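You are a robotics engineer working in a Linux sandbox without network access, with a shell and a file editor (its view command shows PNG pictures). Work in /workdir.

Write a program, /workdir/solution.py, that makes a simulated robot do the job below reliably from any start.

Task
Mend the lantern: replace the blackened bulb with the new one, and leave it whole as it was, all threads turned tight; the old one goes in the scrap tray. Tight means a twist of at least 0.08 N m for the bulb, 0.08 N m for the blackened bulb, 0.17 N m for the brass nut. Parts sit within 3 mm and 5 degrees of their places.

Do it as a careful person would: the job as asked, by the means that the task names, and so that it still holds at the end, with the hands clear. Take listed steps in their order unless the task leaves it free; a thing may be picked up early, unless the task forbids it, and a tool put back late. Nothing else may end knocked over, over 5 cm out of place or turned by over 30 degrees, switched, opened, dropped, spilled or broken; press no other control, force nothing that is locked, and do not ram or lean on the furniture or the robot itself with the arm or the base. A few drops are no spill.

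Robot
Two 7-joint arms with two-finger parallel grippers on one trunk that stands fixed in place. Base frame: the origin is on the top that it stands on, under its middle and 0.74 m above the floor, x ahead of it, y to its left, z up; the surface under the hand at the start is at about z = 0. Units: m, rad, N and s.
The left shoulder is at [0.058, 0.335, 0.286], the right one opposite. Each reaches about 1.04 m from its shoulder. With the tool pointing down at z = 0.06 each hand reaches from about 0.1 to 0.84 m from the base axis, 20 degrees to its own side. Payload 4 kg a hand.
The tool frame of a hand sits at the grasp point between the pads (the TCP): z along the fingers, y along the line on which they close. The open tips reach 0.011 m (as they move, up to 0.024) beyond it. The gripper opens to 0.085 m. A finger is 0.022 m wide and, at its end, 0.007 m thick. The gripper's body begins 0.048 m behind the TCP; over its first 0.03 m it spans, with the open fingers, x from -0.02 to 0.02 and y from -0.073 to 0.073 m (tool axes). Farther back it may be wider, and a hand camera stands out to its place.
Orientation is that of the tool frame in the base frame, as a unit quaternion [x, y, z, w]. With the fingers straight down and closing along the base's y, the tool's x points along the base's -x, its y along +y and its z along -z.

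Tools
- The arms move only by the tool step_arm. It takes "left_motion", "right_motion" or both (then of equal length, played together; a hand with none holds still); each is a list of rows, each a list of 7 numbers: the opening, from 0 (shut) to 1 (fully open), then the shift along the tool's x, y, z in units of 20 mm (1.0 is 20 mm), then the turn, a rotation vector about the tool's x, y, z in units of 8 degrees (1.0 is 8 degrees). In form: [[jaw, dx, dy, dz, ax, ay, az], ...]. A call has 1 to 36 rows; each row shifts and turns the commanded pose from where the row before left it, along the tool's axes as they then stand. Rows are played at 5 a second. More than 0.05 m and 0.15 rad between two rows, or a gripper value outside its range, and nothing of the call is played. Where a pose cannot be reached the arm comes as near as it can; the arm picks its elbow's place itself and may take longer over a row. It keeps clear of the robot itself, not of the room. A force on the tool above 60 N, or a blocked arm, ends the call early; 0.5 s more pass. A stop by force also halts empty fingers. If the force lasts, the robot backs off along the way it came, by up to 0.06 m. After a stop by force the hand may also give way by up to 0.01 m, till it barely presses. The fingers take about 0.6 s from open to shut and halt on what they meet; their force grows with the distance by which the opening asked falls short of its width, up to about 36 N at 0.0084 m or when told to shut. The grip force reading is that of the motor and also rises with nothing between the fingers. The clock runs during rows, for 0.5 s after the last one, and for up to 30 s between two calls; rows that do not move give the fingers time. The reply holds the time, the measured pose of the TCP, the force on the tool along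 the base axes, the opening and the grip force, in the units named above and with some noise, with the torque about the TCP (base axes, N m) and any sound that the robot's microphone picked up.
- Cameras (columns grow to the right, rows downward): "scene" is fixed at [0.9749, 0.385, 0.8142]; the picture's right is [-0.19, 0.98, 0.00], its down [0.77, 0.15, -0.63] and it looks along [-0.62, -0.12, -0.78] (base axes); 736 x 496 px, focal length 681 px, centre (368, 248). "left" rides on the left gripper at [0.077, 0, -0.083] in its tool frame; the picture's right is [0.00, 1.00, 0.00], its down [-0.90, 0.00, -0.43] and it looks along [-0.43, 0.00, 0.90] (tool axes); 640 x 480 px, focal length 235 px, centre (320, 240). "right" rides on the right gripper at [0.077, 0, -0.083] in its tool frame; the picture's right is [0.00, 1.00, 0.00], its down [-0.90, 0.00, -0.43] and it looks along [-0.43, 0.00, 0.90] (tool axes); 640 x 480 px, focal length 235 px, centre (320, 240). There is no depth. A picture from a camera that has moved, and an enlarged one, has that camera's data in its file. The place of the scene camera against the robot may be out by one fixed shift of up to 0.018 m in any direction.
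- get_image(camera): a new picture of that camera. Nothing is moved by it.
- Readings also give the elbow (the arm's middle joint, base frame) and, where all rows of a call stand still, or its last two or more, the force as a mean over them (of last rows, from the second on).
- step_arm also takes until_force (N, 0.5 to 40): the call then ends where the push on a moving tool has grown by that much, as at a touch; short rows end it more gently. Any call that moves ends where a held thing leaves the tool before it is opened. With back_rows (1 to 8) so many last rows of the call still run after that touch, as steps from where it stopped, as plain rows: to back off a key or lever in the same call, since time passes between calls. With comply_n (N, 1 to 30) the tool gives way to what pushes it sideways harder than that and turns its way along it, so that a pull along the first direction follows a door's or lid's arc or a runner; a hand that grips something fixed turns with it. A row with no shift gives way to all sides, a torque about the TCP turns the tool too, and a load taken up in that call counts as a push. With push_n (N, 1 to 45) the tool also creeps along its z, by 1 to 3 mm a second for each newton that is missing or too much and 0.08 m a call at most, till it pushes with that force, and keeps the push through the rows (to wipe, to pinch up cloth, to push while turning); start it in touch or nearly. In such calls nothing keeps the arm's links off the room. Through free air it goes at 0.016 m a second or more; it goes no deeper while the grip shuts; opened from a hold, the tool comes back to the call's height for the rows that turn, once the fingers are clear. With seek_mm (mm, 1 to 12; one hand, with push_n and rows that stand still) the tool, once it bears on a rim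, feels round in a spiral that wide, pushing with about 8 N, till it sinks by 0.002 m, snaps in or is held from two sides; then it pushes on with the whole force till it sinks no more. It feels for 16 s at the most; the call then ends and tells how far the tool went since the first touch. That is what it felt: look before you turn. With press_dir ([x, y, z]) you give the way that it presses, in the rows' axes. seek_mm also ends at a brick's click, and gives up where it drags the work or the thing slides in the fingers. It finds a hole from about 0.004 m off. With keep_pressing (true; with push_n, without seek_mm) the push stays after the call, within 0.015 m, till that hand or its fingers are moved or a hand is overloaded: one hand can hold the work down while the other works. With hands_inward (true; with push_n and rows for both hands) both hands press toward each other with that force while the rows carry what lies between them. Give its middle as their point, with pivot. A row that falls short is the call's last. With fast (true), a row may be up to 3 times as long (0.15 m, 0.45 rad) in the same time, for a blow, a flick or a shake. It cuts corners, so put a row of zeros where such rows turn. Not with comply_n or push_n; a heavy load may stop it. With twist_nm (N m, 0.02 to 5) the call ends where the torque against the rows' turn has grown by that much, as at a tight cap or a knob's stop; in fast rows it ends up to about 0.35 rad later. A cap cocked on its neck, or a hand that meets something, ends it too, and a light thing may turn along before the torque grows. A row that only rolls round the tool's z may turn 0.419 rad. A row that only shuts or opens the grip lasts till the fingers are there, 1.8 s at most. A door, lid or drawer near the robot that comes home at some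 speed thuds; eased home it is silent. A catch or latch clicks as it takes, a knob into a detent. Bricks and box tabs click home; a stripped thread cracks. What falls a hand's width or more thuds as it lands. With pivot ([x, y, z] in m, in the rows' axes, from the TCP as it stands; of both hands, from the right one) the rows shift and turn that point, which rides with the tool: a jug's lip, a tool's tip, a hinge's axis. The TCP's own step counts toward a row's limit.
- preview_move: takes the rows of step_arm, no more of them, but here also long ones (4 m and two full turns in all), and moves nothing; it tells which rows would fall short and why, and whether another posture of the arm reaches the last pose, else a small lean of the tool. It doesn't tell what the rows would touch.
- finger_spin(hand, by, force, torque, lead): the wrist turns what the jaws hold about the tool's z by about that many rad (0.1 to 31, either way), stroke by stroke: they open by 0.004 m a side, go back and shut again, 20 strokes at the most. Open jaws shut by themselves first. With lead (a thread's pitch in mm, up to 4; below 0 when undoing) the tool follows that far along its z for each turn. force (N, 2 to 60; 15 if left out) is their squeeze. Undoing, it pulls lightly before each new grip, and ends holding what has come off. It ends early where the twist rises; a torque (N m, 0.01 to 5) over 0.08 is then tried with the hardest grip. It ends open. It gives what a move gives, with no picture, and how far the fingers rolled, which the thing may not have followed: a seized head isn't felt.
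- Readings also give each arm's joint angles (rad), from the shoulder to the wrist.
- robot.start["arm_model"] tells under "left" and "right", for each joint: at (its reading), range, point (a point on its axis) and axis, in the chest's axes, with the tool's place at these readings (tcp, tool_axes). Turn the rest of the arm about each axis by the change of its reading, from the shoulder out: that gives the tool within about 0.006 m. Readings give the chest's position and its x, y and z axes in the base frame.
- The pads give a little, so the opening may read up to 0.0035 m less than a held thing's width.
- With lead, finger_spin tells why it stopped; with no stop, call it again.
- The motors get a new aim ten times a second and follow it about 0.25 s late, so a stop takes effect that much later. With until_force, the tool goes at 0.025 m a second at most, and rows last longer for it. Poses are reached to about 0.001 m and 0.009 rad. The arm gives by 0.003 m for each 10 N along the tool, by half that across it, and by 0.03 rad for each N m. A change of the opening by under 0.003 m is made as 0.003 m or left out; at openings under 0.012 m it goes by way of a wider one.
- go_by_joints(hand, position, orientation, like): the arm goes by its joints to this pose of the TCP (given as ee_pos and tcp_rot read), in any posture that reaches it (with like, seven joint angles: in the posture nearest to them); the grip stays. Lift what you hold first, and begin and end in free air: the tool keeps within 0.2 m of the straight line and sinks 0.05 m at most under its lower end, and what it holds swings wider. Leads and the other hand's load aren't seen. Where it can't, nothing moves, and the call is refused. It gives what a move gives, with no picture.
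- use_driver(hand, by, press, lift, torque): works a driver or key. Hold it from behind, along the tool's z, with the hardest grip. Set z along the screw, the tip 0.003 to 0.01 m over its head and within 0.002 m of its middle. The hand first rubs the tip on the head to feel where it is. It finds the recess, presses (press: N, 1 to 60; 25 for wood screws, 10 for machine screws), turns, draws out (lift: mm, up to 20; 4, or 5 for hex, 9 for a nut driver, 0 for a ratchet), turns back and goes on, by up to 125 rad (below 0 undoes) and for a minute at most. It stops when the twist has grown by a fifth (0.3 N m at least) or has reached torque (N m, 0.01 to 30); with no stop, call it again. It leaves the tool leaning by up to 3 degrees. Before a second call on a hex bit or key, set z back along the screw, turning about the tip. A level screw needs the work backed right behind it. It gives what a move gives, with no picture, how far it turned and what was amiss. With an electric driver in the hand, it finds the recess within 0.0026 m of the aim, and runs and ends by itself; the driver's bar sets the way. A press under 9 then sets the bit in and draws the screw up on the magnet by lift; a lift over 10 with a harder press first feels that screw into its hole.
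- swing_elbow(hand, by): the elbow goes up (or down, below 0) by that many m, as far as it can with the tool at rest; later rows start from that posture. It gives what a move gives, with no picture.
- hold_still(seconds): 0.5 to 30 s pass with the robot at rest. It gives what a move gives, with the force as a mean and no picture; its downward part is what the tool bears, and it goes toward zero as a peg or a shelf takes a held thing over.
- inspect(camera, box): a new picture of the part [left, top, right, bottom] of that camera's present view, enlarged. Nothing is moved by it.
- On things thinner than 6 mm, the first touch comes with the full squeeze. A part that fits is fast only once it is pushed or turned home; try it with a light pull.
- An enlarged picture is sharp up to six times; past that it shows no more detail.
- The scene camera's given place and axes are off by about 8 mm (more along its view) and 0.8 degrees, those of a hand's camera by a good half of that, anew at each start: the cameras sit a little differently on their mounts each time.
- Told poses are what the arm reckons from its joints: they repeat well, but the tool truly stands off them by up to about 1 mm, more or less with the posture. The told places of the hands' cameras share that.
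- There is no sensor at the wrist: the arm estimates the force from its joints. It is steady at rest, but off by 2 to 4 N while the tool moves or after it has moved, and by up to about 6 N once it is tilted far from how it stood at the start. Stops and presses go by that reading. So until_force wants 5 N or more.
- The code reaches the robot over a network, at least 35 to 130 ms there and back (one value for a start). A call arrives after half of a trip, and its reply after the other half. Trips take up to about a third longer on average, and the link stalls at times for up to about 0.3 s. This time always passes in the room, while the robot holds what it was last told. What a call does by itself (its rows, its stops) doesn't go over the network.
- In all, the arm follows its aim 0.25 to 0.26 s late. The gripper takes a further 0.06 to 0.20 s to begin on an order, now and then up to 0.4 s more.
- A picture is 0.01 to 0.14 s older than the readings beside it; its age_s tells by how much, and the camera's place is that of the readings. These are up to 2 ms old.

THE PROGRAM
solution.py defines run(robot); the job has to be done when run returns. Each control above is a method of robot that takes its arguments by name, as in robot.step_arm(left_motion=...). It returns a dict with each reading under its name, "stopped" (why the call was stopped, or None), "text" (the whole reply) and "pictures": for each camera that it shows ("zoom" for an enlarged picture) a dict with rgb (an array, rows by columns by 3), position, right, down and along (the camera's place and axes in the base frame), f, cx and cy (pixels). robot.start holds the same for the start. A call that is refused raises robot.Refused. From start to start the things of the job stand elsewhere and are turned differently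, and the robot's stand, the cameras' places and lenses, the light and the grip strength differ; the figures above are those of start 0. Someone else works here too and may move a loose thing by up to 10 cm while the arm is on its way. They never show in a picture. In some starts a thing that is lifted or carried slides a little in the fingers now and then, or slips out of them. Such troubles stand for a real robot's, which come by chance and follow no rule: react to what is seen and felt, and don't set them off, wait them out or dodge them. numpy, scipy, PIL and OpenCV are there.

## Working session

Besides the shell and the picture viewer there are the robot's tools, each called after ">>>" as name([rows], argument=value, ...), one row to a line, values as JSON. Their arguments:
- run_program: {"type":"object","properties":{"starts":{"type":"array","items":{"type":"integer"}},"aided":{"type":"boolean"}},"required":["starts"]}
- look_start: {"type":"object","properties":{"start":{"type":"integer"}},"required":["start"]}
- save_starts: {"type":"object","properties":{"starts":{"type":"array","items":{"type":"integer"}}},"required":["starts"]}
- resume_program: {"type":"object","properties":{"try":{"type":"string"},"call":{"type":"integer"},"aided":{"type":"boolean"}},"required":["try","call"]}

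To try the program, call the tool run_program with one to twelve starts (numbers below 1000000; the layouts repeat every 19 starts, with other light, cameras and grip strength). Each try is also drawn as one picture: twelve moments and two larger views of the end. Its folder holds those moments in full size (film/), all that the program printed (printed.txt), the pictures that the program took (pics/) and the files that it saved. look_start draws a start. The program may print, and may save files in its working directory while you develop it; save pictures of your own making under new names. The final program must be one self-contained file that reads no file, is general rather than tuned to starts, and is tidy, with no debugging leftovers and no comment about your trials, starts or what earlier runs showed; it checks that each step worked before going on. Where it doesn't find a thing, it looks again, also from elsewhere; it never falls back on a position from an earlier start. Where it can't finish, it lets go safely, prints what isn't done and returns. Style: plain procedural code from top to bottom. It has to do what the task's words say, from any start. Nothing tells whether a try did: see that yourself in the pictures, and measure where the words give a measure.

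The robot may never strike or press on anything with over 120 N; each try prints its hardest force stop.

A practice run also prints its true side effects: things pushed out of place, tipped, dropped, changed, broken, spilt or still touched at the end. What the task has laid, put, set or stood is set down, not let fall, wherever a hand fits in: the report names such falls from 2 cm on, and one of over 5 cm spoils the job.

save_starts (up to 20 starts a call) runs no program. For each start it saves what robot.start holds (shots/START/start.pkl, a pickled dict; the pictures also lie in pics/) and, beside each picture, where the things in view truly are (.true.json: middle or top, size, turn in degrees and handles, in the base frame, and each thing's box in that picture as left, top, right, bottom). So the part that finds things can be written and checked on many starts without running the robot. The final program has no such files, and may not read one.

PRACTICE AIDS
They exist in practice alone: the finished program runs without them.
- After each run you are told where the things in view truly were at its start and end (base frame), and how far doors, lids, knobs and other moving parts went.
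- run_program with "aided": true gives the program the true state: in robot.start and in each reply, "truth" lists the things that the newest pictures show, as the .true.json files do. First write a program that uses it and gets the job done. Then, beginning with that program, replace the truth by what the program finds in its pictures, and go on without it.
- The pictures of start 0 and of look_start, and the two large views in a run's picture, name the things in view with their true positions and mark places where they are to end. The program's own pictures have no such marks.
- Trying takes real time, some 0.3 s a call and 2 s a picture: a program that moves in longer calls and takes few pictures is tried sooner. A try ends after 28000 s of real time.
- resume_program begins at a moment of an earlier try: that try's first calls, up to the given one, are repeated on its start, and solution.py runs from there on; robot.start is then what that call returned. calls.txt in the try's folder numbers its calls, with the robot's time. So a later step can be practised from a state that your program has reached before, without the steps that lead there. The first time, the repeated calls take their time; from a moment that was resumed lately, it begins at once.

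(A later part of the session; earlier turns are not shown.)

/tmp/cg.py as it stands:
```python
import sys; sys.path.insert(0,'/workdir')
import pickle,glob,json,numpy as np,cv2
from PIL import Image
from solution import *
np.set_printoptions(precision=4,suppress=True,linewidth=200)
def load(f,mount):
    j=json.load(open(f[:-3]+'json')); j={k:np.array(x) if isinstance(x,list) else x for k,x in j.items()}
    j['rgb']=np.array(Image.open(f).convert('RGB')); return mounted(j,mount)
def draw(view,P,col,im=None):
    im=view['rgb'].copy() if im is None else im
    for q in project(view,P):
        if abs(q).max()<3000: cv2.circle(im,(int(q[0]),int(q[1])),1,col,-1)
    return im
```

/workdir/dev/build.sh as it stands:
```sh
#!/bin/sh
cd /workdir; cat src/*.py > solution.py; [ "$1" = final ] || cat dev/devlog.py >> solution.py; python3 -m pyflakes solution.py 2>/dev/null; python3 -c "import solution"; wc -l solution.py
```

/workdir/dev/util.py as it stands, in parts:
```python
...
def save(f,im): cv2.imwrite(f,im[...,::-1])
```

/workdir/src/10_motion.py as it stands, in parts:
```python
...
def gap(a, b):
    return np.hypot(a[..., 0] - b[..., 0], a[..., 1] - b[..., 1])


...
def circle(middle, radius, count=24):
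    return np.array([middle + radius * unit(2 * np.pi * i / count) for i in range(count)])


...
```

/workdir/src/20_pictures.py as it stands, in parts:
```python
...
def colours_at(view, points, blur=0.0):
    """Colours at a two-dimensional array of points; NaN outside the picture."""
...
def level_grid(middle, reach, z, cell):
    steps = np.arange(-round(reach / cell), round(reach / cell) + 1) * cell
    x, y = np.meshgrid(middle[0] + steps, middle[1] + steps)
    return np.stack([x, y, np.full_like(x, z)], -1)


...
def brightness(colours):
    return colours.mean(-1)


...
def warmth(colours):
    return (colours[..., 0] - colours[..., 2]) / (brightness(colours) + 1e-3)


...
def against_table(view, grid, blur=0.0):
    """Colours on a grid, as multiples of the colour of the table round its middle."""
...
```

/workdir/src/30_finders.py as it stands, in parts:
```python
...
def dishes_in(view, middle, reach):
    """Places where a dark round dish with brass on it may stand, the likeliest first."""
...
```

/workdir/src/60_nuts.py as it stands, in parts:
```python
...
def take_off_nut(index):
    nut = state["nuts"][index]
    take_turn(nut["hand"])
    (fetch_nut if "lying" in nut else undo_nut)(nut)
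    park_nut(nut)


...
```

>>> run_program(starts=[164,165,166,167,168,169,170,171,172,173,174,175], aided=true)

```text
start 164: the program ran to its end; ended at 1360 s after 660 calls; force stops 0; side effects: none; picture: runs/046_start164/film.png
truly, at the start (base frame, m): glass globe middle [0.247, -0.389, 0.103], turned -45.0 degrees; wire cage middle [0.247, -0.389, 0.12], turned -45.0 degrees; bulb middle [0.242, -0.6, 0.016], turned -94.0 degrees; brass nut middle [0.201, -0.342, 0.067], turned -45.0 degrees; brass nut middle [0.294, -0.436, 0.067], turned -45.0 degrees; blackened bulb middle [0.247, -0.389, 0.098], turned -45.0 degrees; scrap tray top [0.467, -0.507, 0.004], turned 150.0 degrees; scrap tray middle [0.467, -0.507, 0.015], turned -30.0 degrees; bulb block middle [0.328, -0.665, 0.012], turned -84.0 degrees; leaflet middle [0.45, -0.158, 0.133], turned -53.0 degrees
truly, at the end (base frame, m): glass globe middle [0.247, -0.389, 0.103], turned -50.0 degrees; wire cage middle [0.248, -0.389, 0.12], turned -45.0 degrees; bulb middle [0.247, -0.389, 0.098], turned -44.0 degrees; brass nut middle [0.201, -0.342, 0.067], turned 131.0 degrees; brass nut middle [0.294, -0.436, 0.067], turned -124.0 degrees; blackened bulb middle [0.467, -0.525, 0.02], turned 77.0 degrees; scrap tray top [0.467, -0.507, 0.004], turned 150.0 degrees; scrap tray middle [0.467, -0.507, 0.015], turned -30.0 degrees; bulb block middle [0.328, -0.665, 0.012], turned -84.0 degrees; leaflet middle [0.45, -0.158, 0.133], turned -53.0 degrees
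Trying again: a part does not go into its seat.
The lantern is mended.

start 165: the program ran to its end; ended at 431 s after 192 calls; force stops 0; side effects: none; picture: runs/046_start165/film.png
truly, at the start (base frame, m): glass globe middle [0.247, -0.389, 0.103], turned -45.0 degrees; wire cage middle [0.247, -0.389, 0.12], turned -45.0 degrees; bulb middle [0.291, -0.592, 0.016], turned -20.0 degrees; brass nut middle [0.201, -0.342, 0.067], turned -45.0 degrees; brass nut middle [0.294, -0.436, 0.067], turned -45.0 degrees; blackened bulb middle [0.247, -0.389, 0.098], turned -45.0 degrees; scrap tray top [0.469, -0.53, 0.004], turned -72.0 degrees; leaflet middle [0.547, -0.232, 0.133], turned -37.0 degrees; bulb block middle [0.368, -0.637, 0.012], turned -58.0 degrees; scrap tray middle [0.469, -0.53, 0.015], turned 108.0 degrees
truly, at the end (base frame, m): glass globe middle [0.247, -0.389, 0.103], turned -45.0 degrees; wire cage middle [0.247, -0.389, 0.12], turned -45.0 degrees; bulb middle [0.291, -0.592, 0.016], turned -20.0 degrees; brass nut middle [0.24, -0.316, 0.064], turned 106.0 degrees; brass nut middle [0.294, -0.436, 0.073], turned 90.0 degrees; blackened bulb middle [0.247, -0.389, 0.098], turned -45.0 degrees; scrap tray top [0.469, -0.53, 0.004], turned -72.0 degrees; bulb block middle [0.368, -0.637, 0.012], turned -58.0 degrees; scrap tray middle [0.469, -0.53, 0.015], turned 108.0 degrees
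Stopped: a nut lies out of reach. Not done: taking off the far nut, taking off the cage, taking off the globe, laying the blackened bulb in the tray, screwing the new bulb tight, putting back the globe, putting back the cage, screwing the far nut tight, screwing the near nut tight.

start 166: the program ran to its end; ended at 1289 s after 594 calls; force stops 0; side effects: none; picture: runs/046_start166/film.png
truly, at the start (base frame, m): glass globe middle [0.247, -0.389, 0.103], turned -45.0 degrees; wire cage middle [0.247, -0.389, 0.12], turned -45.0 degrees; bulb middle [0.377, -0.521, 0.016], turned 101.0 degrees; brass nut middle [0.201, -0.342, 0.067], turned -45.0 degrees; brass nut middle [0.294, -0.436, 0.067], turned -45.0 degrees; blackened bulb middle [0.247, -0.389, 0.098], turned -45.0 degrees; scrap tray top [0.542, -0.496, 0.004], turned 131.0 degrees; leaflet middle [0.389, -0.169, 0.133], turned -29.0 degrees; bulb block middle [0.308, -0.631, 0.012], turned -55.0 degrees; scrap tray middle [0.542, -0.496, 0.015], turned -49.0 degrees
truly, at the end (base frame, m): glass globe middle [0.248, -0.39, 0.103], turned -47.0 degrees; wire cage middle [0.248, -0.389, 0.12], turned -45.0 degrees; bulb middle [0.247, -0.389, 0.098], turned -103.0 degrees; brass nut middle [0.201, -0.342, 0.067], turned 19.0 degrees; brass nut middle [0.294, -0.436, 0.067], turned -175.0 degrees; blackened bulb middle [0.54, -0.495, 0.021], turned -61.0 degrees; scrap tray top [0.542, -0.496, 0.004], turned 131.0 degrees; bulb block middle [0.308, -0.631, 0.012], turned -55.0 degrees; scrap tray middle [0.542, -0.496, 0.015], turned -49.0 degrees; leaflet middle [0.389, -0.169, 0.133], turned -29.0 degrees
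Trying again: the right hand lost what it held.
The lantern is mended.

start 167: the program ran to its end; ended at 755 s after 344 calls; force stops 0; side effects: none; picture: runs/046_start167/film.png
truly, at the start (base frame, m): glass globe middle [0.247, -0.389, 0.103], turned -45.0 degrees; wire cage middle [0.247, -0.389, 0.12], turned -45.0 degrees; bulb middle [0.203, -0.575, 0.016], turned -179.0 degrees; brass nut middle [0.201, -0.342, 0.067], turned -45.0 degrees; brass nut middle [0.294, -0.436, 0.067], turned -45.0 degrees; blackened bulb middle [0.247, -0.389, 0.098], turned -45.0 degrees; scrap tray top [0.443, -0.472, 0.004], turned 134.0 degrees; scrap tray middle [0.443, -0.472, 0.015], turned -46.0 degrees; bulb block middle [0.399, -0.633, 0.012], turned -55.0 degrees; leaflet middle [0.487, -0.21, 0.133], turned -54.0 degrees
truly, at the end (base frame, m): glass globe middle [0.132, -0.035, 0.047], turned 48.0 degrees; wire cage middle [0.578, -0.647, 0.064], turned -121.0 degrees; bulb middle [0.248, -0.385, 0.097], turned -142.0 degrees; brass nut middle [0.238, -0.315, 0.064], turned 38.0 degrees; brass nut middle [0.256, -0.461, 0.064], turned 154.0 degrees; blackened bulb middle [0.434, -0.473, 0.021], turned 131.0 degrees; scrap tray top [0.443, -0.472, 0.004], turned 134.0 degrees; scrap tray middle [0.443, -0.472, 0.015], turned -46.0 degrees; bulb block middle [0.399, -0.633, 0.012], turned -55.0 degrees; leaflet middle [0.487, -0.21, 0.133], turned -54.0 degrees
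Trying again: the new bulb has been moved.
Trying again: the right hand missed its grip.
Stopped: the new bulb is not to be seen. Not done: screwing the new bulb tight, putting back the globe, putting back the cage, screwing the far nut tight, screwing the near nut tight.

start 168: the program ran to its end; ended at 1273 s after 577 calls; force stops 0; side effects: none; picture: runs/046_start168/film.png
truly, at the start (base frame, m): glass globe middle [0.247, -0.389, 0.103], turned -45.0 degrees; wire cage middle [0.247, -0.389, 0.12], turned -45.0 degrees; bulb middle [0.26, -0.656, 0.016], turned -124.0 degrees; brass nut middle [0.201, -0.342, 0.067], turned -45.0 degrees; brass nut middle [0.294, -0.436, 0.067], turned -45.0 degrees; blackened bulb middle [0.247, -0.389, 0.098], turned -45.0 degrees; scrap tray top [0.538, -0.536, 0.004], turned 126.0 degrees; bulb block middle [0.364, -0.611, 0.012], turned -54.0 degrees; leaflet middle [0.374, -0.194, 0.133], turned -34.0 degrees; scrap tray middle [0.538, -0.536, 0.015], turned -54.0 degrees
truly, at the end (base frame, m): glass globe middle [0.249, -0.39, 0.103], turned -46.0 degrees; wire cage middle [0.247, -0.39, 0.12], turned -45.0 degrees; bulb middle [0.247, -0.389, 0.098], turned -76.0 degrees; brass nut middle [0.201, -0.342, 0.067], turned 6.0 degrees; brass nut middle [0.294, -0.436, 0.067], turned -22.0 degrees; blackened bulb middle [0.534, -0.535, 0.021], turned 118.0 degrees; scrap tray top [0.538, -0.536, 0.004], turned 126.0 degrees; bulb block middle [0.364, -0.611, 0.012], turned -54.0 degrees; scrap tray middle [0.538, -0.536, 0.015], turned -54.0 degrees; leaflet middle [0.374, -0.194, 0.133], turned -34.0 degrees
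The lantern is mended.

start 169: the program ran to its end; ended at 1318 s after 590 calls; force stops 0; side effects: none; picture: runs/046_start169/film.png
truly, at the start (base frame, m): glass globe middle [0.247, -0.389, 0.103], turned -45.0 degrees; wire cage middle [0.247, -0.389, 0.12], turned -45.0 degrees; bulb middle [0.26, -0.567, 0.016], turned -107.0 degrees; brass nut middle [0.201, -0.342, 0.067], turned -45.0 degrees; brass nut middle [0.294, -0.436, 0.067], turned -45.0 degrees; blackened bulb middle [0.247, -0.389, 0.098], turned -45.0 degrees; scrap tray top [0.535, -0.459, 0.004], turned 136.0 degrees; bulb block middle [0.452, -0.574, 0.012], turned -46.0 degrees; leaflet middle [0.384, -0.144, 0.133], turned -55.0 degrees; scrap tray middle [0.535, -0.459, 0.015], turned -44.0 degrees
truly, at the end (base frame, m): glass globe middle [0.248, -0.389, 0.103], turned -45.0 degrees; wire cage middle [0.249, -0.389, 0.12], turned -45.0 degrees; bulb middle [0.247, -0.389, 0.098], turned 108.0 degrees; brass nut middle [0.201, -0.342, 0.067], turned 34.0 degrees; brass nut middle [0.294, -0.436, 0.067], turned -21.0 degrees; blackened bulb middle [0.535, -0.454, 0.02], turned 117.0 degrees; scrap tray top [0.535, -0.459, 0.004], turned 136.0 degrees; bulb block middle [0.452, -0.574, 0.012], turned -46.0 degrees; leaflet middle [0.384, -0.144, 0.133], turned -55.0 degrees; scrap tray middle [0.535, -0.459, 0.015], turned -44.0 degrees
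Trying again: the new bulb has been moved.
The lantern is mended.

start 170: the program ran to its end; ended at 1237 s after 575 calls; force stops 0; side effects: none; picture: runs/046_start170/film.png
truly, at the start (base frame, m): glass globe middle [0.247, -0.389, 0.103], turned -45.0 degrees; wire cage middle [0.247, -0.389, 0.12], turned -45.0 degrees; bulb middle [0.356, -0.714, 0.016], turned -104.0 degrees; brass nut middle [0.201, -0.342, 0.067], turned -45.0 degrees; brass nut middle [0.294, -0.436, 0.067], turned -45.0 degrees; blackened bulb middle [0.247, -0.389, 0.098], turned -45.0 degrees; scrap tray top [0.449, -0.522, 0.004], turned 136.0 degrees; scrap tray middle [0.449, -0.522, 0.015], turned -44.0 degrees; leaflet middle [0.52, -0.254, 0.133], turned -38.0 degrees; bulb block middle [0.319, -0.625, 0.012], turned -28.0 degrees
truly, at the end (base frame, m): glass globe middle [0.248, -0.389, 0.103], turned -45.0 degrees; wire cage middle [0.247, -0.388, 0.12], turned -45.0 degrees; bulb middle [0.247, -0.389, 0.098], turned -77.0 degrees; brass nut middle [0.201, -0.342, 0.067], turned 58.0 degrees; brass nut middle [0.294, -0.436, 0.067], turned -13.0 degrees; blackened bulb middle [0.443, -0.523, 0.021], turned 118.0 degrees; scrap tray top [0.449, -0.522, 0.004], turned 136.0 degrees; scrap tray middle [0.449, -0.522, 0.015], turned -44.0 degrees; leaflet middle [0.52, -0.254, 0.133], turned -38.0 degrees; bulb block middle [0.319, -0.625, 0.012], turned -28.0 degrees
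The lantern is mended.

start 171: the program ran to its end; ended at 1196 s after 534 calls; force stops 0; side effects: none; picture: runs/046_start171/film.png
truly, at the start (base frame, m): glass globe middle [0.389, 0.248, 0.103], turned 45.0 degrees; wire cage middle [0.389, 0.248, 0.12], turned 45.0 degrees; bulb middle [0.488, 0.386, 0.016], turned 7.0 degrees; brass nut middle [0.342, 0.201, 0.067], turned 45.0 degrees; brass nut middle [0.436, 0.294, 0.067], turned 45.0 degrees; blackened bulb middle [0.389, 0.248, 0.098], turned 45.0 degrees; scrap tray top [0.567, 0.527, 0.004], turned -126.0 degrees; leaflet middle [0.277, 0.534, 0.133], turned 40.0 degrees; scrap tray middle [0.567, 0.527, 0.015], turned 54.0 degrees; bulb block middle [0.565, 0.313, 0.012], turned 70.0 degrees
truly, at the end (base frame, m): glass globe middle [0.39, 0.247, 0.103], turned 45.0 degrees; wire cage middle [0.39, 0.248, 0.12], turned 45.0 degrees; bulb middle [0.389, 0.248, 0.098], turned -60.0 degrees; brass nut middle [0.342, 0.201, 0.067], turned 113.0 degrees; brass nut middle [0.436, 0.294, 0.067], turned -108.0 degrees; blackened bulb middle [0.566, 0.515, 0.021], turned -13.0 degrees; scrap tray top [0.567, 0.527, 0.004], turned -126.0 degrees; leaflet middle [0.277, 0.534, 0.133], turned 40.0 degrees; scrap tray middle [0.567, 0.527, 0.015], turned 54.0 degrees; bulb block middle [0.565, 0.313, 0.012], turned 70.0 degrees
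The lantern is mended.

start 172: the program ran to its end; ended at 1276 s after 581 calls; force stops 0; side effects: none; picture: runs/046_start172/film.png
truly, at the start (base frame, m): glass globe middle [0.247, -0.389, 0.103], turned -45.0 degrees; wire cage middle [0.247, -0.389, 0.12], turned -45.0 degrees; bulb middle [0.363, -0.708, 0.016], turned -67.0 degrees; brass nut middle [0.201, -0.342, 0.067], turned -45.0 degrees; brass nut middle [0.294, -0.436, 0.067], turned -45.0 degrees; blackened bulb middle [0.247, -0.389, 0.098], turned -45.0 degrees; scrap tray top [0.439, -0.519, 0.004], turned 121.0 degrees; scrap tray middle [0.439, -0.519, 0.015], turned -59.0 degrees; bulb block middle [0.291, -0.6, 0.012], turned -41.0 degrees; leaflet middle [0.56, -0.22, 0.133], turned -41.0 degrees
truly, at the end (base frame, m): glass globe middle [0.247, -0.39, 0.103], turned -45.0 degrees; wire cage middle [0.247, -0.389, 0.12], turned -45.0 degrees; bulb middle [0.247, -0.389, 0.098], turned -84.0 degrees; brass nut middle [0.201, -0.342, 0.067], turned 103.0 degrees; brass nut middle [0.294, -0.436, 0.067], turned 9.0 degrees; blackened bulb middle [0.431, -0.519, 0.021], turned 116.0 degrees; scrap tray top [0.439, -0.519, 0.004], turned 121.0 degrees; bulb block middle [0.291, -0.6, 0.012], turned -41.0 degrees; scrap tray middle [0.439, -0.519, 0.015], turned -59.0 degrees
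The lantern is mended.

start 173: the program ran to its end; ended at 14 s after 12 calls; force stops 0; side effects: none; picture: runs/046_start173/film.png
truly, at the start (base frame, m): glass globe middle [0.247, -0.389, 0.103], turned -45.0 degrees; wire cage middle [0.247, -0.389, 0.12], turned -45.0 degrees; bulb middle [0.359, -0.549, 0.016], turned -19.0 degrees; brass nut middle [0.201, -0.342, 0.067], turned -45.0 degrees; brass nut middle [0.294, -0.436, 0.067], turned -45.0 degrees; blackened bulb middle [0.247, -0.389, 0.098], turned -45.0 degrees; scrap tray top [0.493, -0.608, 0.004], turned 137.0 degrees; scrap tray middle [0.493, -0.608, 0.015], turned -43.0 degrees; bulb block middle [0.267, -0.618, 0.012], turned -44.0 degrees; leaflet middle [0.39, -0.189, 0.133], turned -55.0 degrees
truly, at the end (base frame, m): glass globe middle [0.247, -0.389, 0.103], turned -45.0 degrees; wire cage middle [0.247, -0.389, 0.12], turned -45.0 degrees; bulb middle [0.359, -0.549, 0.016], turned -19.0 degrees; brass nut middle [0.201, -0.342, 0.067], turned -45.0 degrees; brass nut middle [0.294, -0.436, 0.067], turned -45.0 degrees; blackened bulb middle [0.247, -0.389, 0.098], turned -45.0 degrees; scrap tray top [0.493, -0.608, 0.004], turned 137.0 degrees; bulb block middle [0.267, -0.618, 0.012], turned -44.0 degrees; scrap tray middle [0.493, -0.608, 0.015], turned -43.0 degrees; leaflet middle [0.39, -0.189, 0.133], turned -55.0 degrees
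Stopped: stopped in row 9 (left hand): the arm was blocked (hand on something outside); the commanded pose is now the measured one. Not done: finding the parts, taking off the near nut, taking off the far nut, taking off the cage, taking off the globe, laying the blackened bulb in the tray, screwing the new bulb tight, putting back the globe, putting back the cage, screwing the far nut tight, screwing the near nut tight.

start 174: the program ran to its end; ended at 1245 s after 553 calls; force stops 0; side effects: none; picture: runs/046_start174/film.png
truly, at the start (base frame, m): glass globe middle [0.247, -0.389, 0.103], turned -45.0 degrees; wire cage middle [0.247, -0.389, 0.12], turned -45.0 degrees; bulb middle [0.311, -0.692, 0.016], turned -134.0 degrees; brass nut middle [0.201, -0.342, 0.067], turned -45.0 degrees; brass nut middle [0.294, -0.436, 0.067], turned -45.0 degrees; blackened bulb middle [0.247, -0.389, 0.098], turned -45.0 degrees; scrap tray top [0.525, -0.533, 0.004], turned 103.0 degrees; leaflet middle [0.406, -0.124, 0.133], turned -38.0 degrees; bulb block middle [0.38, -0.641, 0.012], turned -50.0 degrees; scrap tray middle [0.525, -0.533, 0.015], turned -77.0 degrees
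truly, at the end (base frame, m): glass globe middle [0.248, -0.389, 0.103], turned -46.0 degrees; wire cage middle [0.248, -0.389, 0.12], turned -45.0 degrees; bulb middle [0.247, -0.389, 0.098], turned -102.0 degrees; brass nut middle [0.201, -0.342, 0.067], turned 11.0 degrees; brass nut middle [0.294, -0.436, 0.067], turned -167.0 degrees; blackened bulb middle [0.527, -0.537, 0.021], turned -64.0 degrees; scrap tray top [0.525, -0.533, 0.004], turned 103.0 degrees; bulb block middle [0.38, -0.641, 0.012], turned -50.0 degrees; leaflet middle [0.406, -0.124, 0.133], turned -38.0 degrees; scrap tray middle [0.525, -0.533, 0.015], turned -77.0 degrees
The lantern is mended.

start 175: the program ran to its end; ended at 1301 s after 569 calls; force stops 0; side effects: none; picture: runs/046_start175/film.png
truly, at the start (base frame, m): glass globe middle [0.247, -0.389, 0.103], turned -45.0 degrees; wire cage middle [0.247, -0.389, 0.12], turned -45.0 degrees; bulb middle [0.425, -0.669, 0.016], turned -6.0 degrees; brass nut middle [0.201, -0.342, 0.067], turned -45.0 degrees; brass nut middle [0.294, -0.436, 0.067], turned -45.0 degrees; blackened bulb middle [0.247, -0.389, 0.098], turned -45.0 degrees; scrap tray top [0.463, -0.517, 0.004], turned 140.0 degrees; leaflet middle [0.418, -0.147, 0.133], turned -56.0 degrees; scrap tray middle [0.463, -0.517, 0.015], turned -40.0 degrees; bulb block middle [0.299, -0.57, 0.012], turned -82.0 degrees
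truly, at the end (base frame, m): glass globe middle [0.247, -0.389, 0.103], turned -45.0 degrees; wire cage middle [0.247, -0.389, 0.12], turned -45.0 degrees; bulb middle [0.247, -0.389, 0.098], turned -110.0 degrees; brass nut middle [0.201, -0.342, 0.067], turned -14.0 degrees; brass nut middle [0.294, -0.436, 0.067], turned 79.0 degrees; blackened bulb middle [0.453, -0.511, 0.02], turned -54.0 degrees; scrap tray top [0.463, -0.517, 0.004], turned 140.0 degrees; scrap tray middle [0.463, -0.517, 0.015], turned -40.0 degrees; bulb block middle [0.299, -0.57, 0.012], turned -82.0 degrees; leaflet middle [0.418, -0.147, 0.133], turned -56.0 degrees
The lantern is mended.
```

```bash
cd /workdir; echo ==173; cut -c1-300 runs/046_start173/log.txt; echo ==165; cut -c1-240 runs/046_start165/log.txt | tail -42
```

```text
==173
## prepare at call 0 t0
2 try_travel<find_lantern<prepare l t1 460.3 -0.9 359.7 y-0 l0 F[0 1 0] M0.06 w85.1/0 e8 q[ 0.6  0.5 -0.2  1.   0.1  1.6  2.4]
4 try_travel<find_lantern<prepare r t2 461.1 -584.0 360.5 y0 l0 F[-2 -1 -1] M0.02 w85.1/0 e11 q[-0.3  0.4  0.4  1.2 -0.2  1.6 -2.4]
5 pic
7 try_travel<travel_to_any<withdraw r t7 330.3 -501.2 380.0 y148 l0 F[ 0  0 -2] M0.04 w85.1/0 e-1 q[-0.4  0.   0.1  1.6 -0.   1.5  0. ]
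9 try_travel<find_lantern<prepare l t10 492.5 67.8 361.1 y33 l3 F[0 0 1] M-0.12 w85.1/0 e2 q[ 0.6  0.5 -0.   1.   0.1  1.6  2. ] !the left forearm leant on something, up to 29 N|stops so far: 1|row 9 (left hand): the arm was blocked (hand on something outside)
  RAISE prepare Trouble('stopped in row 9 (left hand): the arm was blocked (hand on something outside); the commanded pose is now the measured one') ['prepare', 'find_lantern', 'try_travel', 'follow']
10 set_opening<let_go<stand_clear l t11 491.9 67.4 359.1 y34 l1 F[ 0  1 -1] M0.00 w85.1/0 e2 !stops so far: 1
12 try_travel<travel_to_any<withdraw l t14 306.8 126.9 381.0 y140 l0 F[2 0 0] M-0.06 w85.1/0 e1 q[ 0.8  0.   0.1  1.6 -0.   1.5  0. ] !stops so far: 1
==165
158 roll_nut<undo_nut<take_off_nut r t328 297.1 -440.9 89.0 y-70 l15 F[3 1 1] M0.04 w32.4/0 e-16
159 measure_nut<undo_nut<take_off_nut r t329 295.8 -441.5 88.6 y-87 l15 F[2 1 1] M-0.04 w32.4/0 e-15
160 pic
  = see_nut ([ 0.2953 -0.4368  0.0785], [ 0.2953 -0.4381  0.0754], 0.01265)
  = measure_nut 0.00347
161 roll_nut<undo_nut<take_off_nut r t330 296.6 -440.9 91.5 y-70 l15 F[3 1 0] M0.16 w32.4/0 e-17
162 roll_nut<undo_nut<take_off_nut r t331 300.0 -449.3 91.9 y-70 l15 F[3 2 1] M0.14 w28.4/0 e-17
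163 roll_nut<undo_nut<take_off_nut r t338 300.9 -449.1 92.1 y-70 l15 F[ 2  0 -2] M0.04 w28.4/0 e-16 {nut1 [ 294 -436   71] y31 t0 hand[ 8.6 -2.  24.2]}
164 roll_nut<undo_nut<take_off_nut r t338 299.7 -449.4 92.1 y-70 l15 F[3 0 0] M-0.03 w28.4/0 e-16
165 roll_nut<undo_nut<take_off_nut r t344 299.7 -449.8 91.8 y-70 l15 F[2 0 0] M0.14 w28.4/0 e-17 {nut1 [ 294 -436   72] y-128 t0 hand[ 9.3 -0.7 23. ]}
166 roll_nut<undo_nut<take_off_nut r t345 296.9 -441.1 91.8 y-70 l15 F[2 0 2] M-0.01 w32.4/0 e-17
167 measure_nut<undo_nut<take_off_nut r t346 295.9 -441.6 92.4 y-87 l15 F[3 1 2] M0.03 w32.4/0 e-15
168 pic
  = see_nut ([ 0.2952 -0.4369  0.0796], [ 0.2952 -0.4373  0.0785], 0.01243)
  = measure_nut 0.00461
169 stroke_nut<undo_nut<take_off_nut r t347 296.0 -441.7 92.5 y-87 l15 F[4 1 2] M0.13 w32.4/0 e-15
170 stroke_nut<undo_nut<take_off_nut r t358 296.3 -441.9 93.1 y-87 l15 F[2 2 1] M0.01 w32.1/0 e-14 {nut1 [ 294 -436   72] y-42 t0 hand[ 0.5 -2.1 21.9]}
171 stroke_nut<undo_nut<take_off_nut r t359 294.7 -440.3 92.2 y-87 l15 F[3 1 1] M0.17 w32.1/0 e-14
172 stroke_nut<undo_nut<take_off_nut r t369 294.8 -440.3 92.6 y-87 l15 F[2 1 0] M-0.03 w32.4/0 e-15 {nut1 [ 294 -436   72] y45 t0 hand[-1.2 -0.6 21. ]}
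173 stroke_nut<undo_nut<take_off_nut r t370 295.1 -441.4 92.7 y-87 l15 F[2 0 0] M0.08 w32.4/0 e-15
174 stroke_nut<undo_nut<take_off_nut r t379 296.2 -441.4 92.4 y-87 l15 F[3 1 0] M0.13 w31.6/0 e-15 {nut1 [ 294 -436   72] y123 t0 hand[ 0.1 -2.  21.1]}
175 stroke_nut<undo_nut<take_off_nut r t380 295.1 -441.8 93.4 y-87 l15 F[3 1 0] M0.07 w31.6/0 e-15
176 stroke_nut<undo_nut<take_off_nut r t390 295.2 -441.9 93.5 y-87 l15 F[ 2  2 -1] M0.11 w32.1/0 e-14 {nut1 [ 294 -436   73] y-150 t0 hand[ 0.4 -0.9 21.3]}
177 stroke_nut<undo_nut<take_off_nut r t390 295.2 -440.5 92.4 y-87 l15 F[2 2 0] M0.16 w32.1/0 e-15
178 stroke_nut<undo_nut<take_off_nut r t400 295.9 -440.6 92.4 y-87 l15 F[3 0 1] M0.05 w31.6/0 e-15 {nut1 [ 294 -436   73] y-75 t0 hand[-0.4 -1.6 20. ]}
179 stroke_nut<undo_nut<take_off_nut r t400 295.1 -442.0 93.6 y-87 l15 F[3 0 1] M0.13 w31.6/0 e-15
180 stroke_nut<undo_nut<take_off_nut r t410 294.7 -441.6 93.7 y-87 l15 F[ 2 -1  1] M0.13 w32.1/0 e-15 {nut1 [ 294 -436   73] y18 t0 hand[-0.1 -0.4 21.5]}
181 stroke_nut<undo_nut<take_off_nut r t411 295.9 -441.5 92.6 y-87 l15 F[1 0 1] M-0.04 w32.1/0 e-15
182 stroke_nut<undo_nut<take_off_nut r t419 296.3 -441.1 92.9 y-87 l15 F[3 1 1] M0.08 w32.1/0 e-15 {nut1 [ 295 -436   73] y89 t0 hand[-0.1 -1.  20.6]}
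183 measure_nut<undo_nut<take_off_nut r t420 296.0 -441.1 92.6 y-87 l15 F[2 1 1] M-0.01 w32.1/0 e-15
184 pic
  = see_nut ([ 0.2959 -0.4368  0.081 ], [ 0.2959 -0.4374  0.0796], 0.01245)
  = measure_nut 0.00598
185 undo_nut<take_off_nut r t421 295.4 -441.5 94.9 y-87 l15 F[3 0 0] M0.04 w32.1/0 e-15
186 set_opening<grip<grip_nut r t422 295.4 -441.5 94.9 y-87 l15 F[3 0 1] M0.05 w24.0/32 e-15 {nut1 [ 295 -436   73] y90 t0 hand[-0.3 -0.3 22.6]}
187 lifts_off<undo_nut r t423 295.2 -441.7 99.8 y-87 l15 F[2 0 0] M0.04 w24.0/33 e-15 {nut1 [ 294 -436   78] y90 t0 hand[-0.1 -1.1 22.5]}
  = lifts_off True
  RAISE take_off_nut NoWay('a nut lies out of reach') ['wrapped', 'take_off_nut', 'park_nut', 'stance_at']
188 stand_clear r t424 295.3 -441.9 94.6 y-87 l15 F[2 0 2] M0.24 w24.0/33 e-15 !row 1 (right hand): force {nut1 [ 294 -436   73] y90 t0 hand[ 0.2 -1.2 22.4]}
189 set_opening<let_go<stand_clear r t425 295.3 -441.9 94.6 y-87 l15 F[2 0 2] M0.23 w35.9/0 e-15
191 try_travel<travel_to_any<withdraw r t427 294.8 -442.1 219.5 y-87 l15 F[3 2 1] M0.14 w35.9/0 e-8 q[-1.2  0.2 -0.6  2.1 -0.1  1.1  2.3]
192 try_travel<travel_to_any<withdraw r t431 318.5 -519.4 379.9 y144 l0 F[2 0 1] M-0.06 w35.9/0 e-2 q[-1.   0.  -0.3  1.6  0.   1.5 -0. ]
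```

```bash
cd /workdir; cut -c1-260 runs/046_start167/log.txt | sed -n '/## fit_new_bulb/,$p' | grep -v "no reach" | head -70
```

```text
## fit_new_bulb at call 273 t664
274 set_opening<let_go<pick_new_bulb r t664 369.9 -445.1 199.4 y159 l0 F[2 0 3] M-0.11 w46.0/0 e0
276 try_travel<travel_to_any<look_from_above r t668 200.9 -496.6 130.4 y90 l0 F[0 0 0] M0.10 w46.0/0 e2 q[-0.5  0.1  0.4  2.5 -0.1  0.6 -0.6]
277 pic
  = sight_bulb [ 0.201  -0.5886  0.0165]
279 try_travel<travel_to_any<look_from_above r t671 163.6 -521.7 131.0 y119 l0 F[ 0  2 -1] M-0.02 w46.0/0 e2 q[-0.7  0.1  0.4  2.5 -0.1  0.6  0.1]
280 pic
  = sight_bulb [ 0.201  -0.5891  0.0165]
  = find [ 0.201  -0.5891  0.0165]
282 try_travel<travel_to_any<pick_new_bulb r t675 200.6 -594.1 93.6 y84 l30 F[2 2 1] M0.18 w46.0/0 e16 q[-1.   0.7  0.5  1.9 -0.4  1.2  0. ] {bulb [ 165 -501   17] y-17 t91}
283 try_travel<travel_to_any<pick_new_bulb r t676 201.0 -592.6 68.9 y84 l30 F[-2  2  1] M-0.10 w46.0/0 e16 q[-1.   0.7  0.4  1.9 -0.5  1.1  0.1]
284 pic
  RAISE pick_new_bulb Slipped('the new bulb has been moved')
  RAISE fit_new_bulb Slipped('the new bulb has been moved') ['fit_new_bulb', 'stand_new_bulb', 'wrapped', 'pick_new_bulb']
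285 _run_code<_run_module_as_main r t678 201.0 -592.6 68.9 y84 l30 F[-1  2  0] M-0.06 w46.0/0 e16 q[-1.   0.7  0.4  1.9 -0.5  1.1  0.1]
## fit_new_bulb at call 285 t678
286 set_opening<let_go<pick_new_bulb r t678 201.0 -592.6 68.9 y84 l30 F[-2  2  0] M-0.07 w46.0/0 e16
288 try_travel<travel_to_any<look_from_above r t679 200.9 -592.7 93.7 y84 l30 F[-1  1  0] M0.09 w46.0/0 e16 q[-1.   0.7  0.5  1.9 -0.5  1.2  0. ]
289 try_travel<travel_to_any<look_from_above r t682 165.2 -521.3 129.5 y119 l0 F[ 1 -1 -2] M0.03 w46.0/0 e3 q[-0.7  0.1  0.4  2.5 -0.1  0.6  0.1]
290 pic
  RAISE sight_bulb Slipped('the new bulb is not where it should be')
292 try_travel<travel_to_any<look_from_above r t685 188.6 -565.9 280.5 y118 l0 F[1 1 0] M0.04 w46.0/0 e-3 q[-0.6 -0.1  0.4  2.   0.   1.2 -0. ]
293 pic
295 try_travel<travel_to_any<look_from_above r t688 95.2 -544.6 129.9 y-150 l0 F[0 0 1] M0.02 w46.0/0 e3 q[-1.   0.1  0.5  2.5 -0.1  0.6  2. ]
296 pic
  = sight_bulb [ 0.164  -0.5156  0.0165]
298 try_travel<travel_to_any<look_from_above r t695 203.7 -450.6 131.2 y59 l0 F[ 2 -2  0] M-0.09 w46.0/0 e-1 q[-0.8  0.  -0.1  2.5  0.   0.6 -1.4]
299 pic
  = sight_bulb [ 0.1635 -0.5146  0.0165]
  = find [ 0.1635 -0.5146  0.0165]
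301 try_travel<travel_to_any<pick_new_bulb r t700 160.2 -520.9 124.3 y89 l32 F[ 0  2 -1] M-0.12 w46.0/0 e-6 q[-1.6  0.5 -0.2  2.2 -0.2  1.  -0. ]
302 try_travel<travel_to_any<pick_new_bulb r t701 160.1 -520.0 72.5 y89 l31 F[-1  0  1] M0.00 w46.0/0 e-6 q[-1.6  0.6 -0.2  2.2 -0.2  0.8  0. ]
303 pic
304 close_in<pick_new_bulb<stand_new_bulb r t702 160.3 -520.8 72.4 y89 l31 F[1 0 0] M0.16 w46.0/0 e-7
305 close_in<pick_new_bulb<stand_new_bulb r t704 160.2 -519.6 31.6 y89 l31 F[1 2 1] M0.10 w46.0/0 e-8
306 set_opening<grip<pick_new_bulb r t705 160.2 -519.7 31.8 y89 l32 F[-1  3  1] M0.00 w32.4/32 e-8 {bulb [ 164 -501   16] y-10 t91 hand[-8.3  0.1 23.3]}
  = pick_new_bulb ([-0.0423 -0.      0.0422], [ 0.8661  0.     -0.4998])
307 stand_new_bulb<fit_new_bulb r t706 160.2 -519.8 51.7 y89 l31 F[ 1  2 -3] M-0.07 w32.4/32 e-7 {bulb [ 164 -501   37] y-9 t91 hand[-9.  -0.  22.4]}
309 try_travel<travel_to_any<stand_new_bulb r t708 160.6 -519.9 138.3 y89 l31 F[ 0  0 -1] M-0.06 w32.4/31 e-5 q[-1.6  0.4 -0.2  2.1 -0.2  1.1 -0. ] {bulb [ 165 -504  118] y78 t22 hand[-3.7  0.2 25.9]}
310 try_travel<travel_to_any<stand_new_bulb r t714 251.1 -404.2 184.5 y-78 l60 F[0 1 0] M0.11 w32.4/31 e-57 q[-1.6  1.1 -1.2  1.9  0.2  1.4  2. ] {bulb [ 247 -385  168] y-109 t70 hand[-4.5  0.1 25.2]}
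311 try_travel<travel_to_any<stand_new_bulb r t714 250.0 -403.7 172.9 y-77 l60 F[-2  2  0] M0.14 w32.4/31 e-58 q[-1.6  1.1 -1.2  1.9  0.2  1.4  2. ] {bulb [ 246 -384  157] y-107 t70 hand[-3.8  0.3 25.3]}
312 lower_into<stand_new_bulb<fit_new_bulb r t716 250.1 -403.7 155.0 y-78 l60 F[0 2 0] M0.33 w32.4/31 e-57 {bulb [ 246 -384  138] y-107 t69 hand[-4.5  0.4 26. ]}
313 land<lower_into<stand_new_bulb r t716 250.2 -403.8 155.1 y-78 l60 F[0 2 0] M0.33 w32.4/31 e-57 {bulb [ 246 -384  139] y-107 t69 hand[-3.6  0.3 25.6]}
314 feel_down<land<lower_into r t721 250.4 -402.7 118.0 y-78 l60 F[-1  2  2] M0.16 w32.4/31 e-57 !row 20 (right hand): force {bulb [ 246 -383  102] y-108 t70 hand[-3.7  0.  25.5]}
315 set_opening<let_go<stand_new_bulb r t722 250.6 -403.8 117.9 y-77 l60 F[-1  2  1] M0.14 w46.0/0 e-57 {bulb [ 248 -385   97] y-142 t84 hand[-8.6  1.7 26.8]}
316 stand_new_bulb<fit_new_bulb r t723 250.5 -403.5 187.9 y-77 l60 F[ 0  4 -1] M0.23 w46.0/0 e-57
317 set_opening<let_go<spin_bulb r t724 250.5 -403.5 187.6 y-78 l60 F[0 4 0] M0.19 w50.0/0 e-57
318 keep_elbow_up<mind_posture<travel_to_any r t727 250.7 -403.2 187.7 y-78 l60 F[-1  1  0] M0.06 w50.0/0 e-11 q[-1.1  0.7 -0.3  1.9 -0.3  1.5  2.8] !right hand out of reach, approached as far as the arm can: row 1
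320 try_travel<travel_to_any<spin_bulb r t728 250.6 -403.2 209.0 y-78 l60 F[1 3 0] M0.07 w50.0/0 e-11 q[-1.1  0.6 -0.3  1.9 -0.3  1.5  2.8]
321 try_travel<travel_to_any<spin_bulb r t732 247.2 -388.6 207.9 y-134 l0 F[2 1 0] M0.12 w50.0/0 e4 q[-0.8 -0.1 -0.4  2.3 -0.1  0.9  1.2]
322 try_travel<travel_to_any<spin_bulb r t732 246.9 -388.2 181.1 y-134 l0 F[1 2 2] M0.10 w50.0/0 e2 q[-0.7 -0.1 -0.4  2.4 -0.   0.8  1.2]
323 close_in<spin_bulb<fit_new_bulb r t733 246.9 -389.2 181.3 y-135 l0 F[0 4 0] M0.08 w50.0/0 e2
324 close_in<spin_bulb<fit_new_bulb r t735 247.0 -388.1 140.5 y-134 l0 F[1 2 3] M-0.03 w50.0/0 e-2
325 set_opening<grip<grip_upright_bulb r t736 247.0 -388.1 140.6 y-134 l0 F[1 1 3] M0.01 w26.0/0 e-2
  RAISE spin_bulb Slipped('the right hand missed its grip')
  RAISE fit_new_bulb Slipped('the right hand missed its grip') ['wrapped', 'spin_bulb', 'grip_upright_bulb', 'grip']
326 _run_code<_run_module_as_main r t738 247.0 -388.1 140.6 y-134 l0 F[1 1 3] M-0.02 w26.0/0 e-2 q[-0.7  0.  -0.4  2.5  0.   0.6  1. ]
## fit_new_bulb at call 326 t738
327 set_opening<let_go<pick_new_bulb r t739 247.0 -388.1 140.6 y-134 l0 F[1 1 3] M-0.03 w46.0/0 e-2
329 try_travel<travel_to_any<look_from_above r t741 223.7 -462.2 130.7 y-107 l0 F[0 0 2] M-0.13 w46.0/0 e-3 q[-1.   0.1 -0.3  2.5  0.   0.6  1.9]
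330 pic
  RAISE sight_bulb Slipped('the new bulb is not where it should be')
332 try_travel<travel_to_any<look_from_above r t746 221.7 -379.3 280.3 y162 l0 F[2 0 1] M0.12 w46.0/0 e21 q[-1.1 -0.4 -0.5  2.2 -0.2  1.3  0.4]
333 pic
337 try_travel<travel_to_any<look_from_above r t750 156.2 -320.1 240.3 y132 l0 F[2 1 2] M0.01 w46.0/0 e12 q[-0.3 -0.5 -0.2  2.4 -0.1  1.2 -0.7]
338 pic
340 try_travel<travel_to_any<look_from_above r t752 260.1 -391.6 340.5 y163 l0 F[1 2 0] M-0.08 w46.0/0 e-4 q[-0.1 -0.3  0.1  2.   0.   1.4 -0. ]
341 pic
  RAISE find Trouble('the new bulb is not to be seen')
  RAISE pick_new_bulb Trouble('the new bulb is not to be seen')
```

View /workdir/runs/046_start173/film.png

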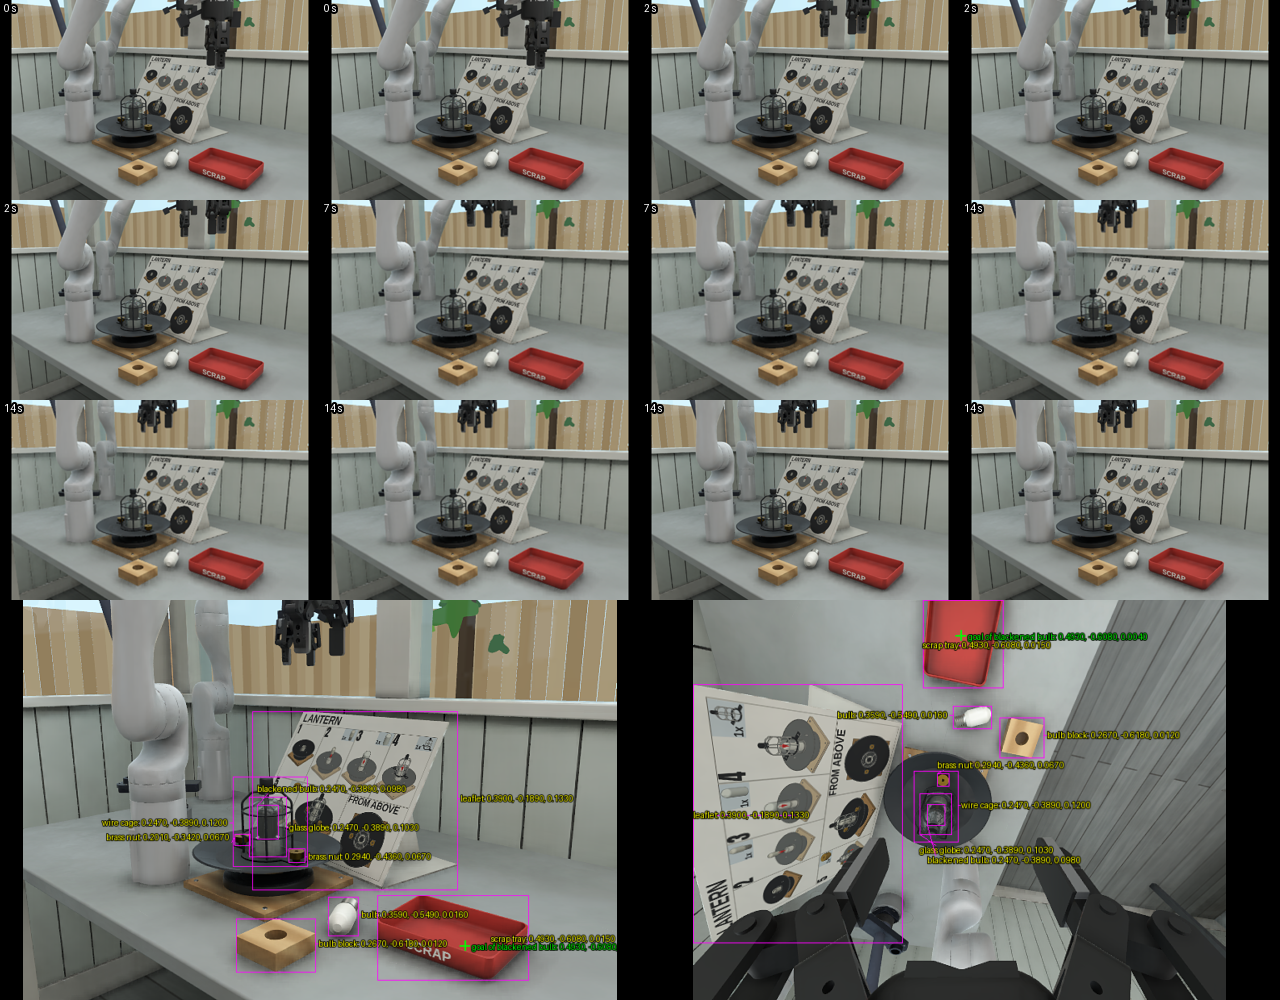

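```bash
cd /workdir; dev/build.sh final >/dev/null; ls runs/046_start173/pics; python3 - <<'E'
exec(open('/tmp/cg.py').read())
f=sorted(glob.glob('runs/046_start173/pics/*_scene.png'))[-1]
v=load(f,np.zeros(6)); g=dishes_in(v,np.array([0.3,0,0.]),0.8); print(g, v['place'])
im=v['rgb'].copy()
for p,c in zip(g,[(255,0,0),(0,255,0),(0,0,255)]): draw(v,circle(p,0.12,60),c,im)
Image.fromarray(im).save('/tmp/m.png')
S=pickle.load(open(sorted(glob.glob('runs/046_start165/state_*take_off_nut.pkl'))[-1],'rb'))
print(S['things']['leaflet'][0], S['things']['leaflet'][-1]); print(S['nuts'][1]); print([ (k,len(v)) for k,v in S['things'].items()])
E
```

```text
000_left.json
000_left.png
000_right.json
000_right.png
000_scene.json
000_scene.png
005_scene.json
005_scene.png
[array([0.305, 0.695, 0.068]), array([ 0.215, -0.52 ,  0.068]), array([ 0.22 , -0.38 ,  0.068])] [ 0.281  -1.238   0.3309]
([array([ 0.4869, -0.5037,  0.    ]), array([ 0.4088, -0.704 ,  0.    ]), array([ 0.0043, -0.3155,  0.    ]), array([-0.0738, -0.5158,  0.    ])], 0.013500000000000002) ([array([ 0.4341, -0.6391,  0.    ]), array([ 0.4088, -0.704 ,  0.    ]), array([-0.0485, -0.4509,  0.    ]), array([-0.0738, -0.5158,  0.    ])], 0.27)
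{'hand': 'right', 'stud': array([ 0.2953, -0.4368,  0.075 ]), 'nearest': np.float64(-0.9602908810574492), 'near': np.float64(-1.0824639286970523), 'far': np.float64(-1.5187962416956347), 'waiting': array([ 0.2576, -0.4636,  0.072 ]), 'radius': 0.01237, 'height': 0.0}
[('dish', 2), ('lantern', 3), ('leaflet', 20), ('wood', 4), ('tray', 4), ('bulb', 1)]
```

View /tmp/m.png

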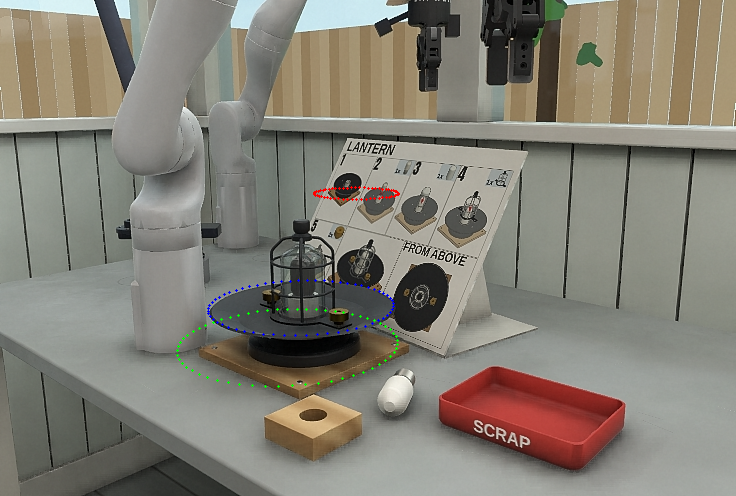

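```bash
cd /workdir; ls runs/046_start165/pics/*_right.png | head; python3 - <<'E'
exec(open('/tmp/cg.py').read())
S=pickle.load(open(sorted(glob.glob('runs/046_start165/state_*take_off_nut.pkl'))[0],'rb'))
fs=sorted(glob.glob('runs/046_start165/pics/*_right.png'))[2:5]
L=S['lantern']; grid=level_grid(L,0.45,0.0,0.003); top=[];bot=[]
for f in fs:
    v=load(f,S['mount']['right']); c=against_table(v,grid,0.7); t=np.nan_to_num(warmth(c))
    seen=(t>0.05)&(t<0.2)&(brightness(c)>0.7)&(gap(grid,L)<0.45)
    im=np.nan_to_num(colours_at(v,grid)).astype(np.uint8); im[seen]=(im[seen]*0.5+np.array([0,127,0])).astype(np.uint8)
    top.append(cv2.resize(v['rgb'],(500,375))); bot.append(cv2.resize(im[::-1],(500,500)))
Image.fromarray(np.vstack([np.hstack(top),np.hstack(bot)])).save('/tmp/m.png')
E
```

```text
runs/046_start165/pics/000_right.png
runs/046_start165/pics/011_right.png
runs/046_start165/pics/015_right.png
runs/046_start165/pics/036_right.png
runs/046_start165/pics/040_right.png
runs/046_start165/pics/043_right.png
```

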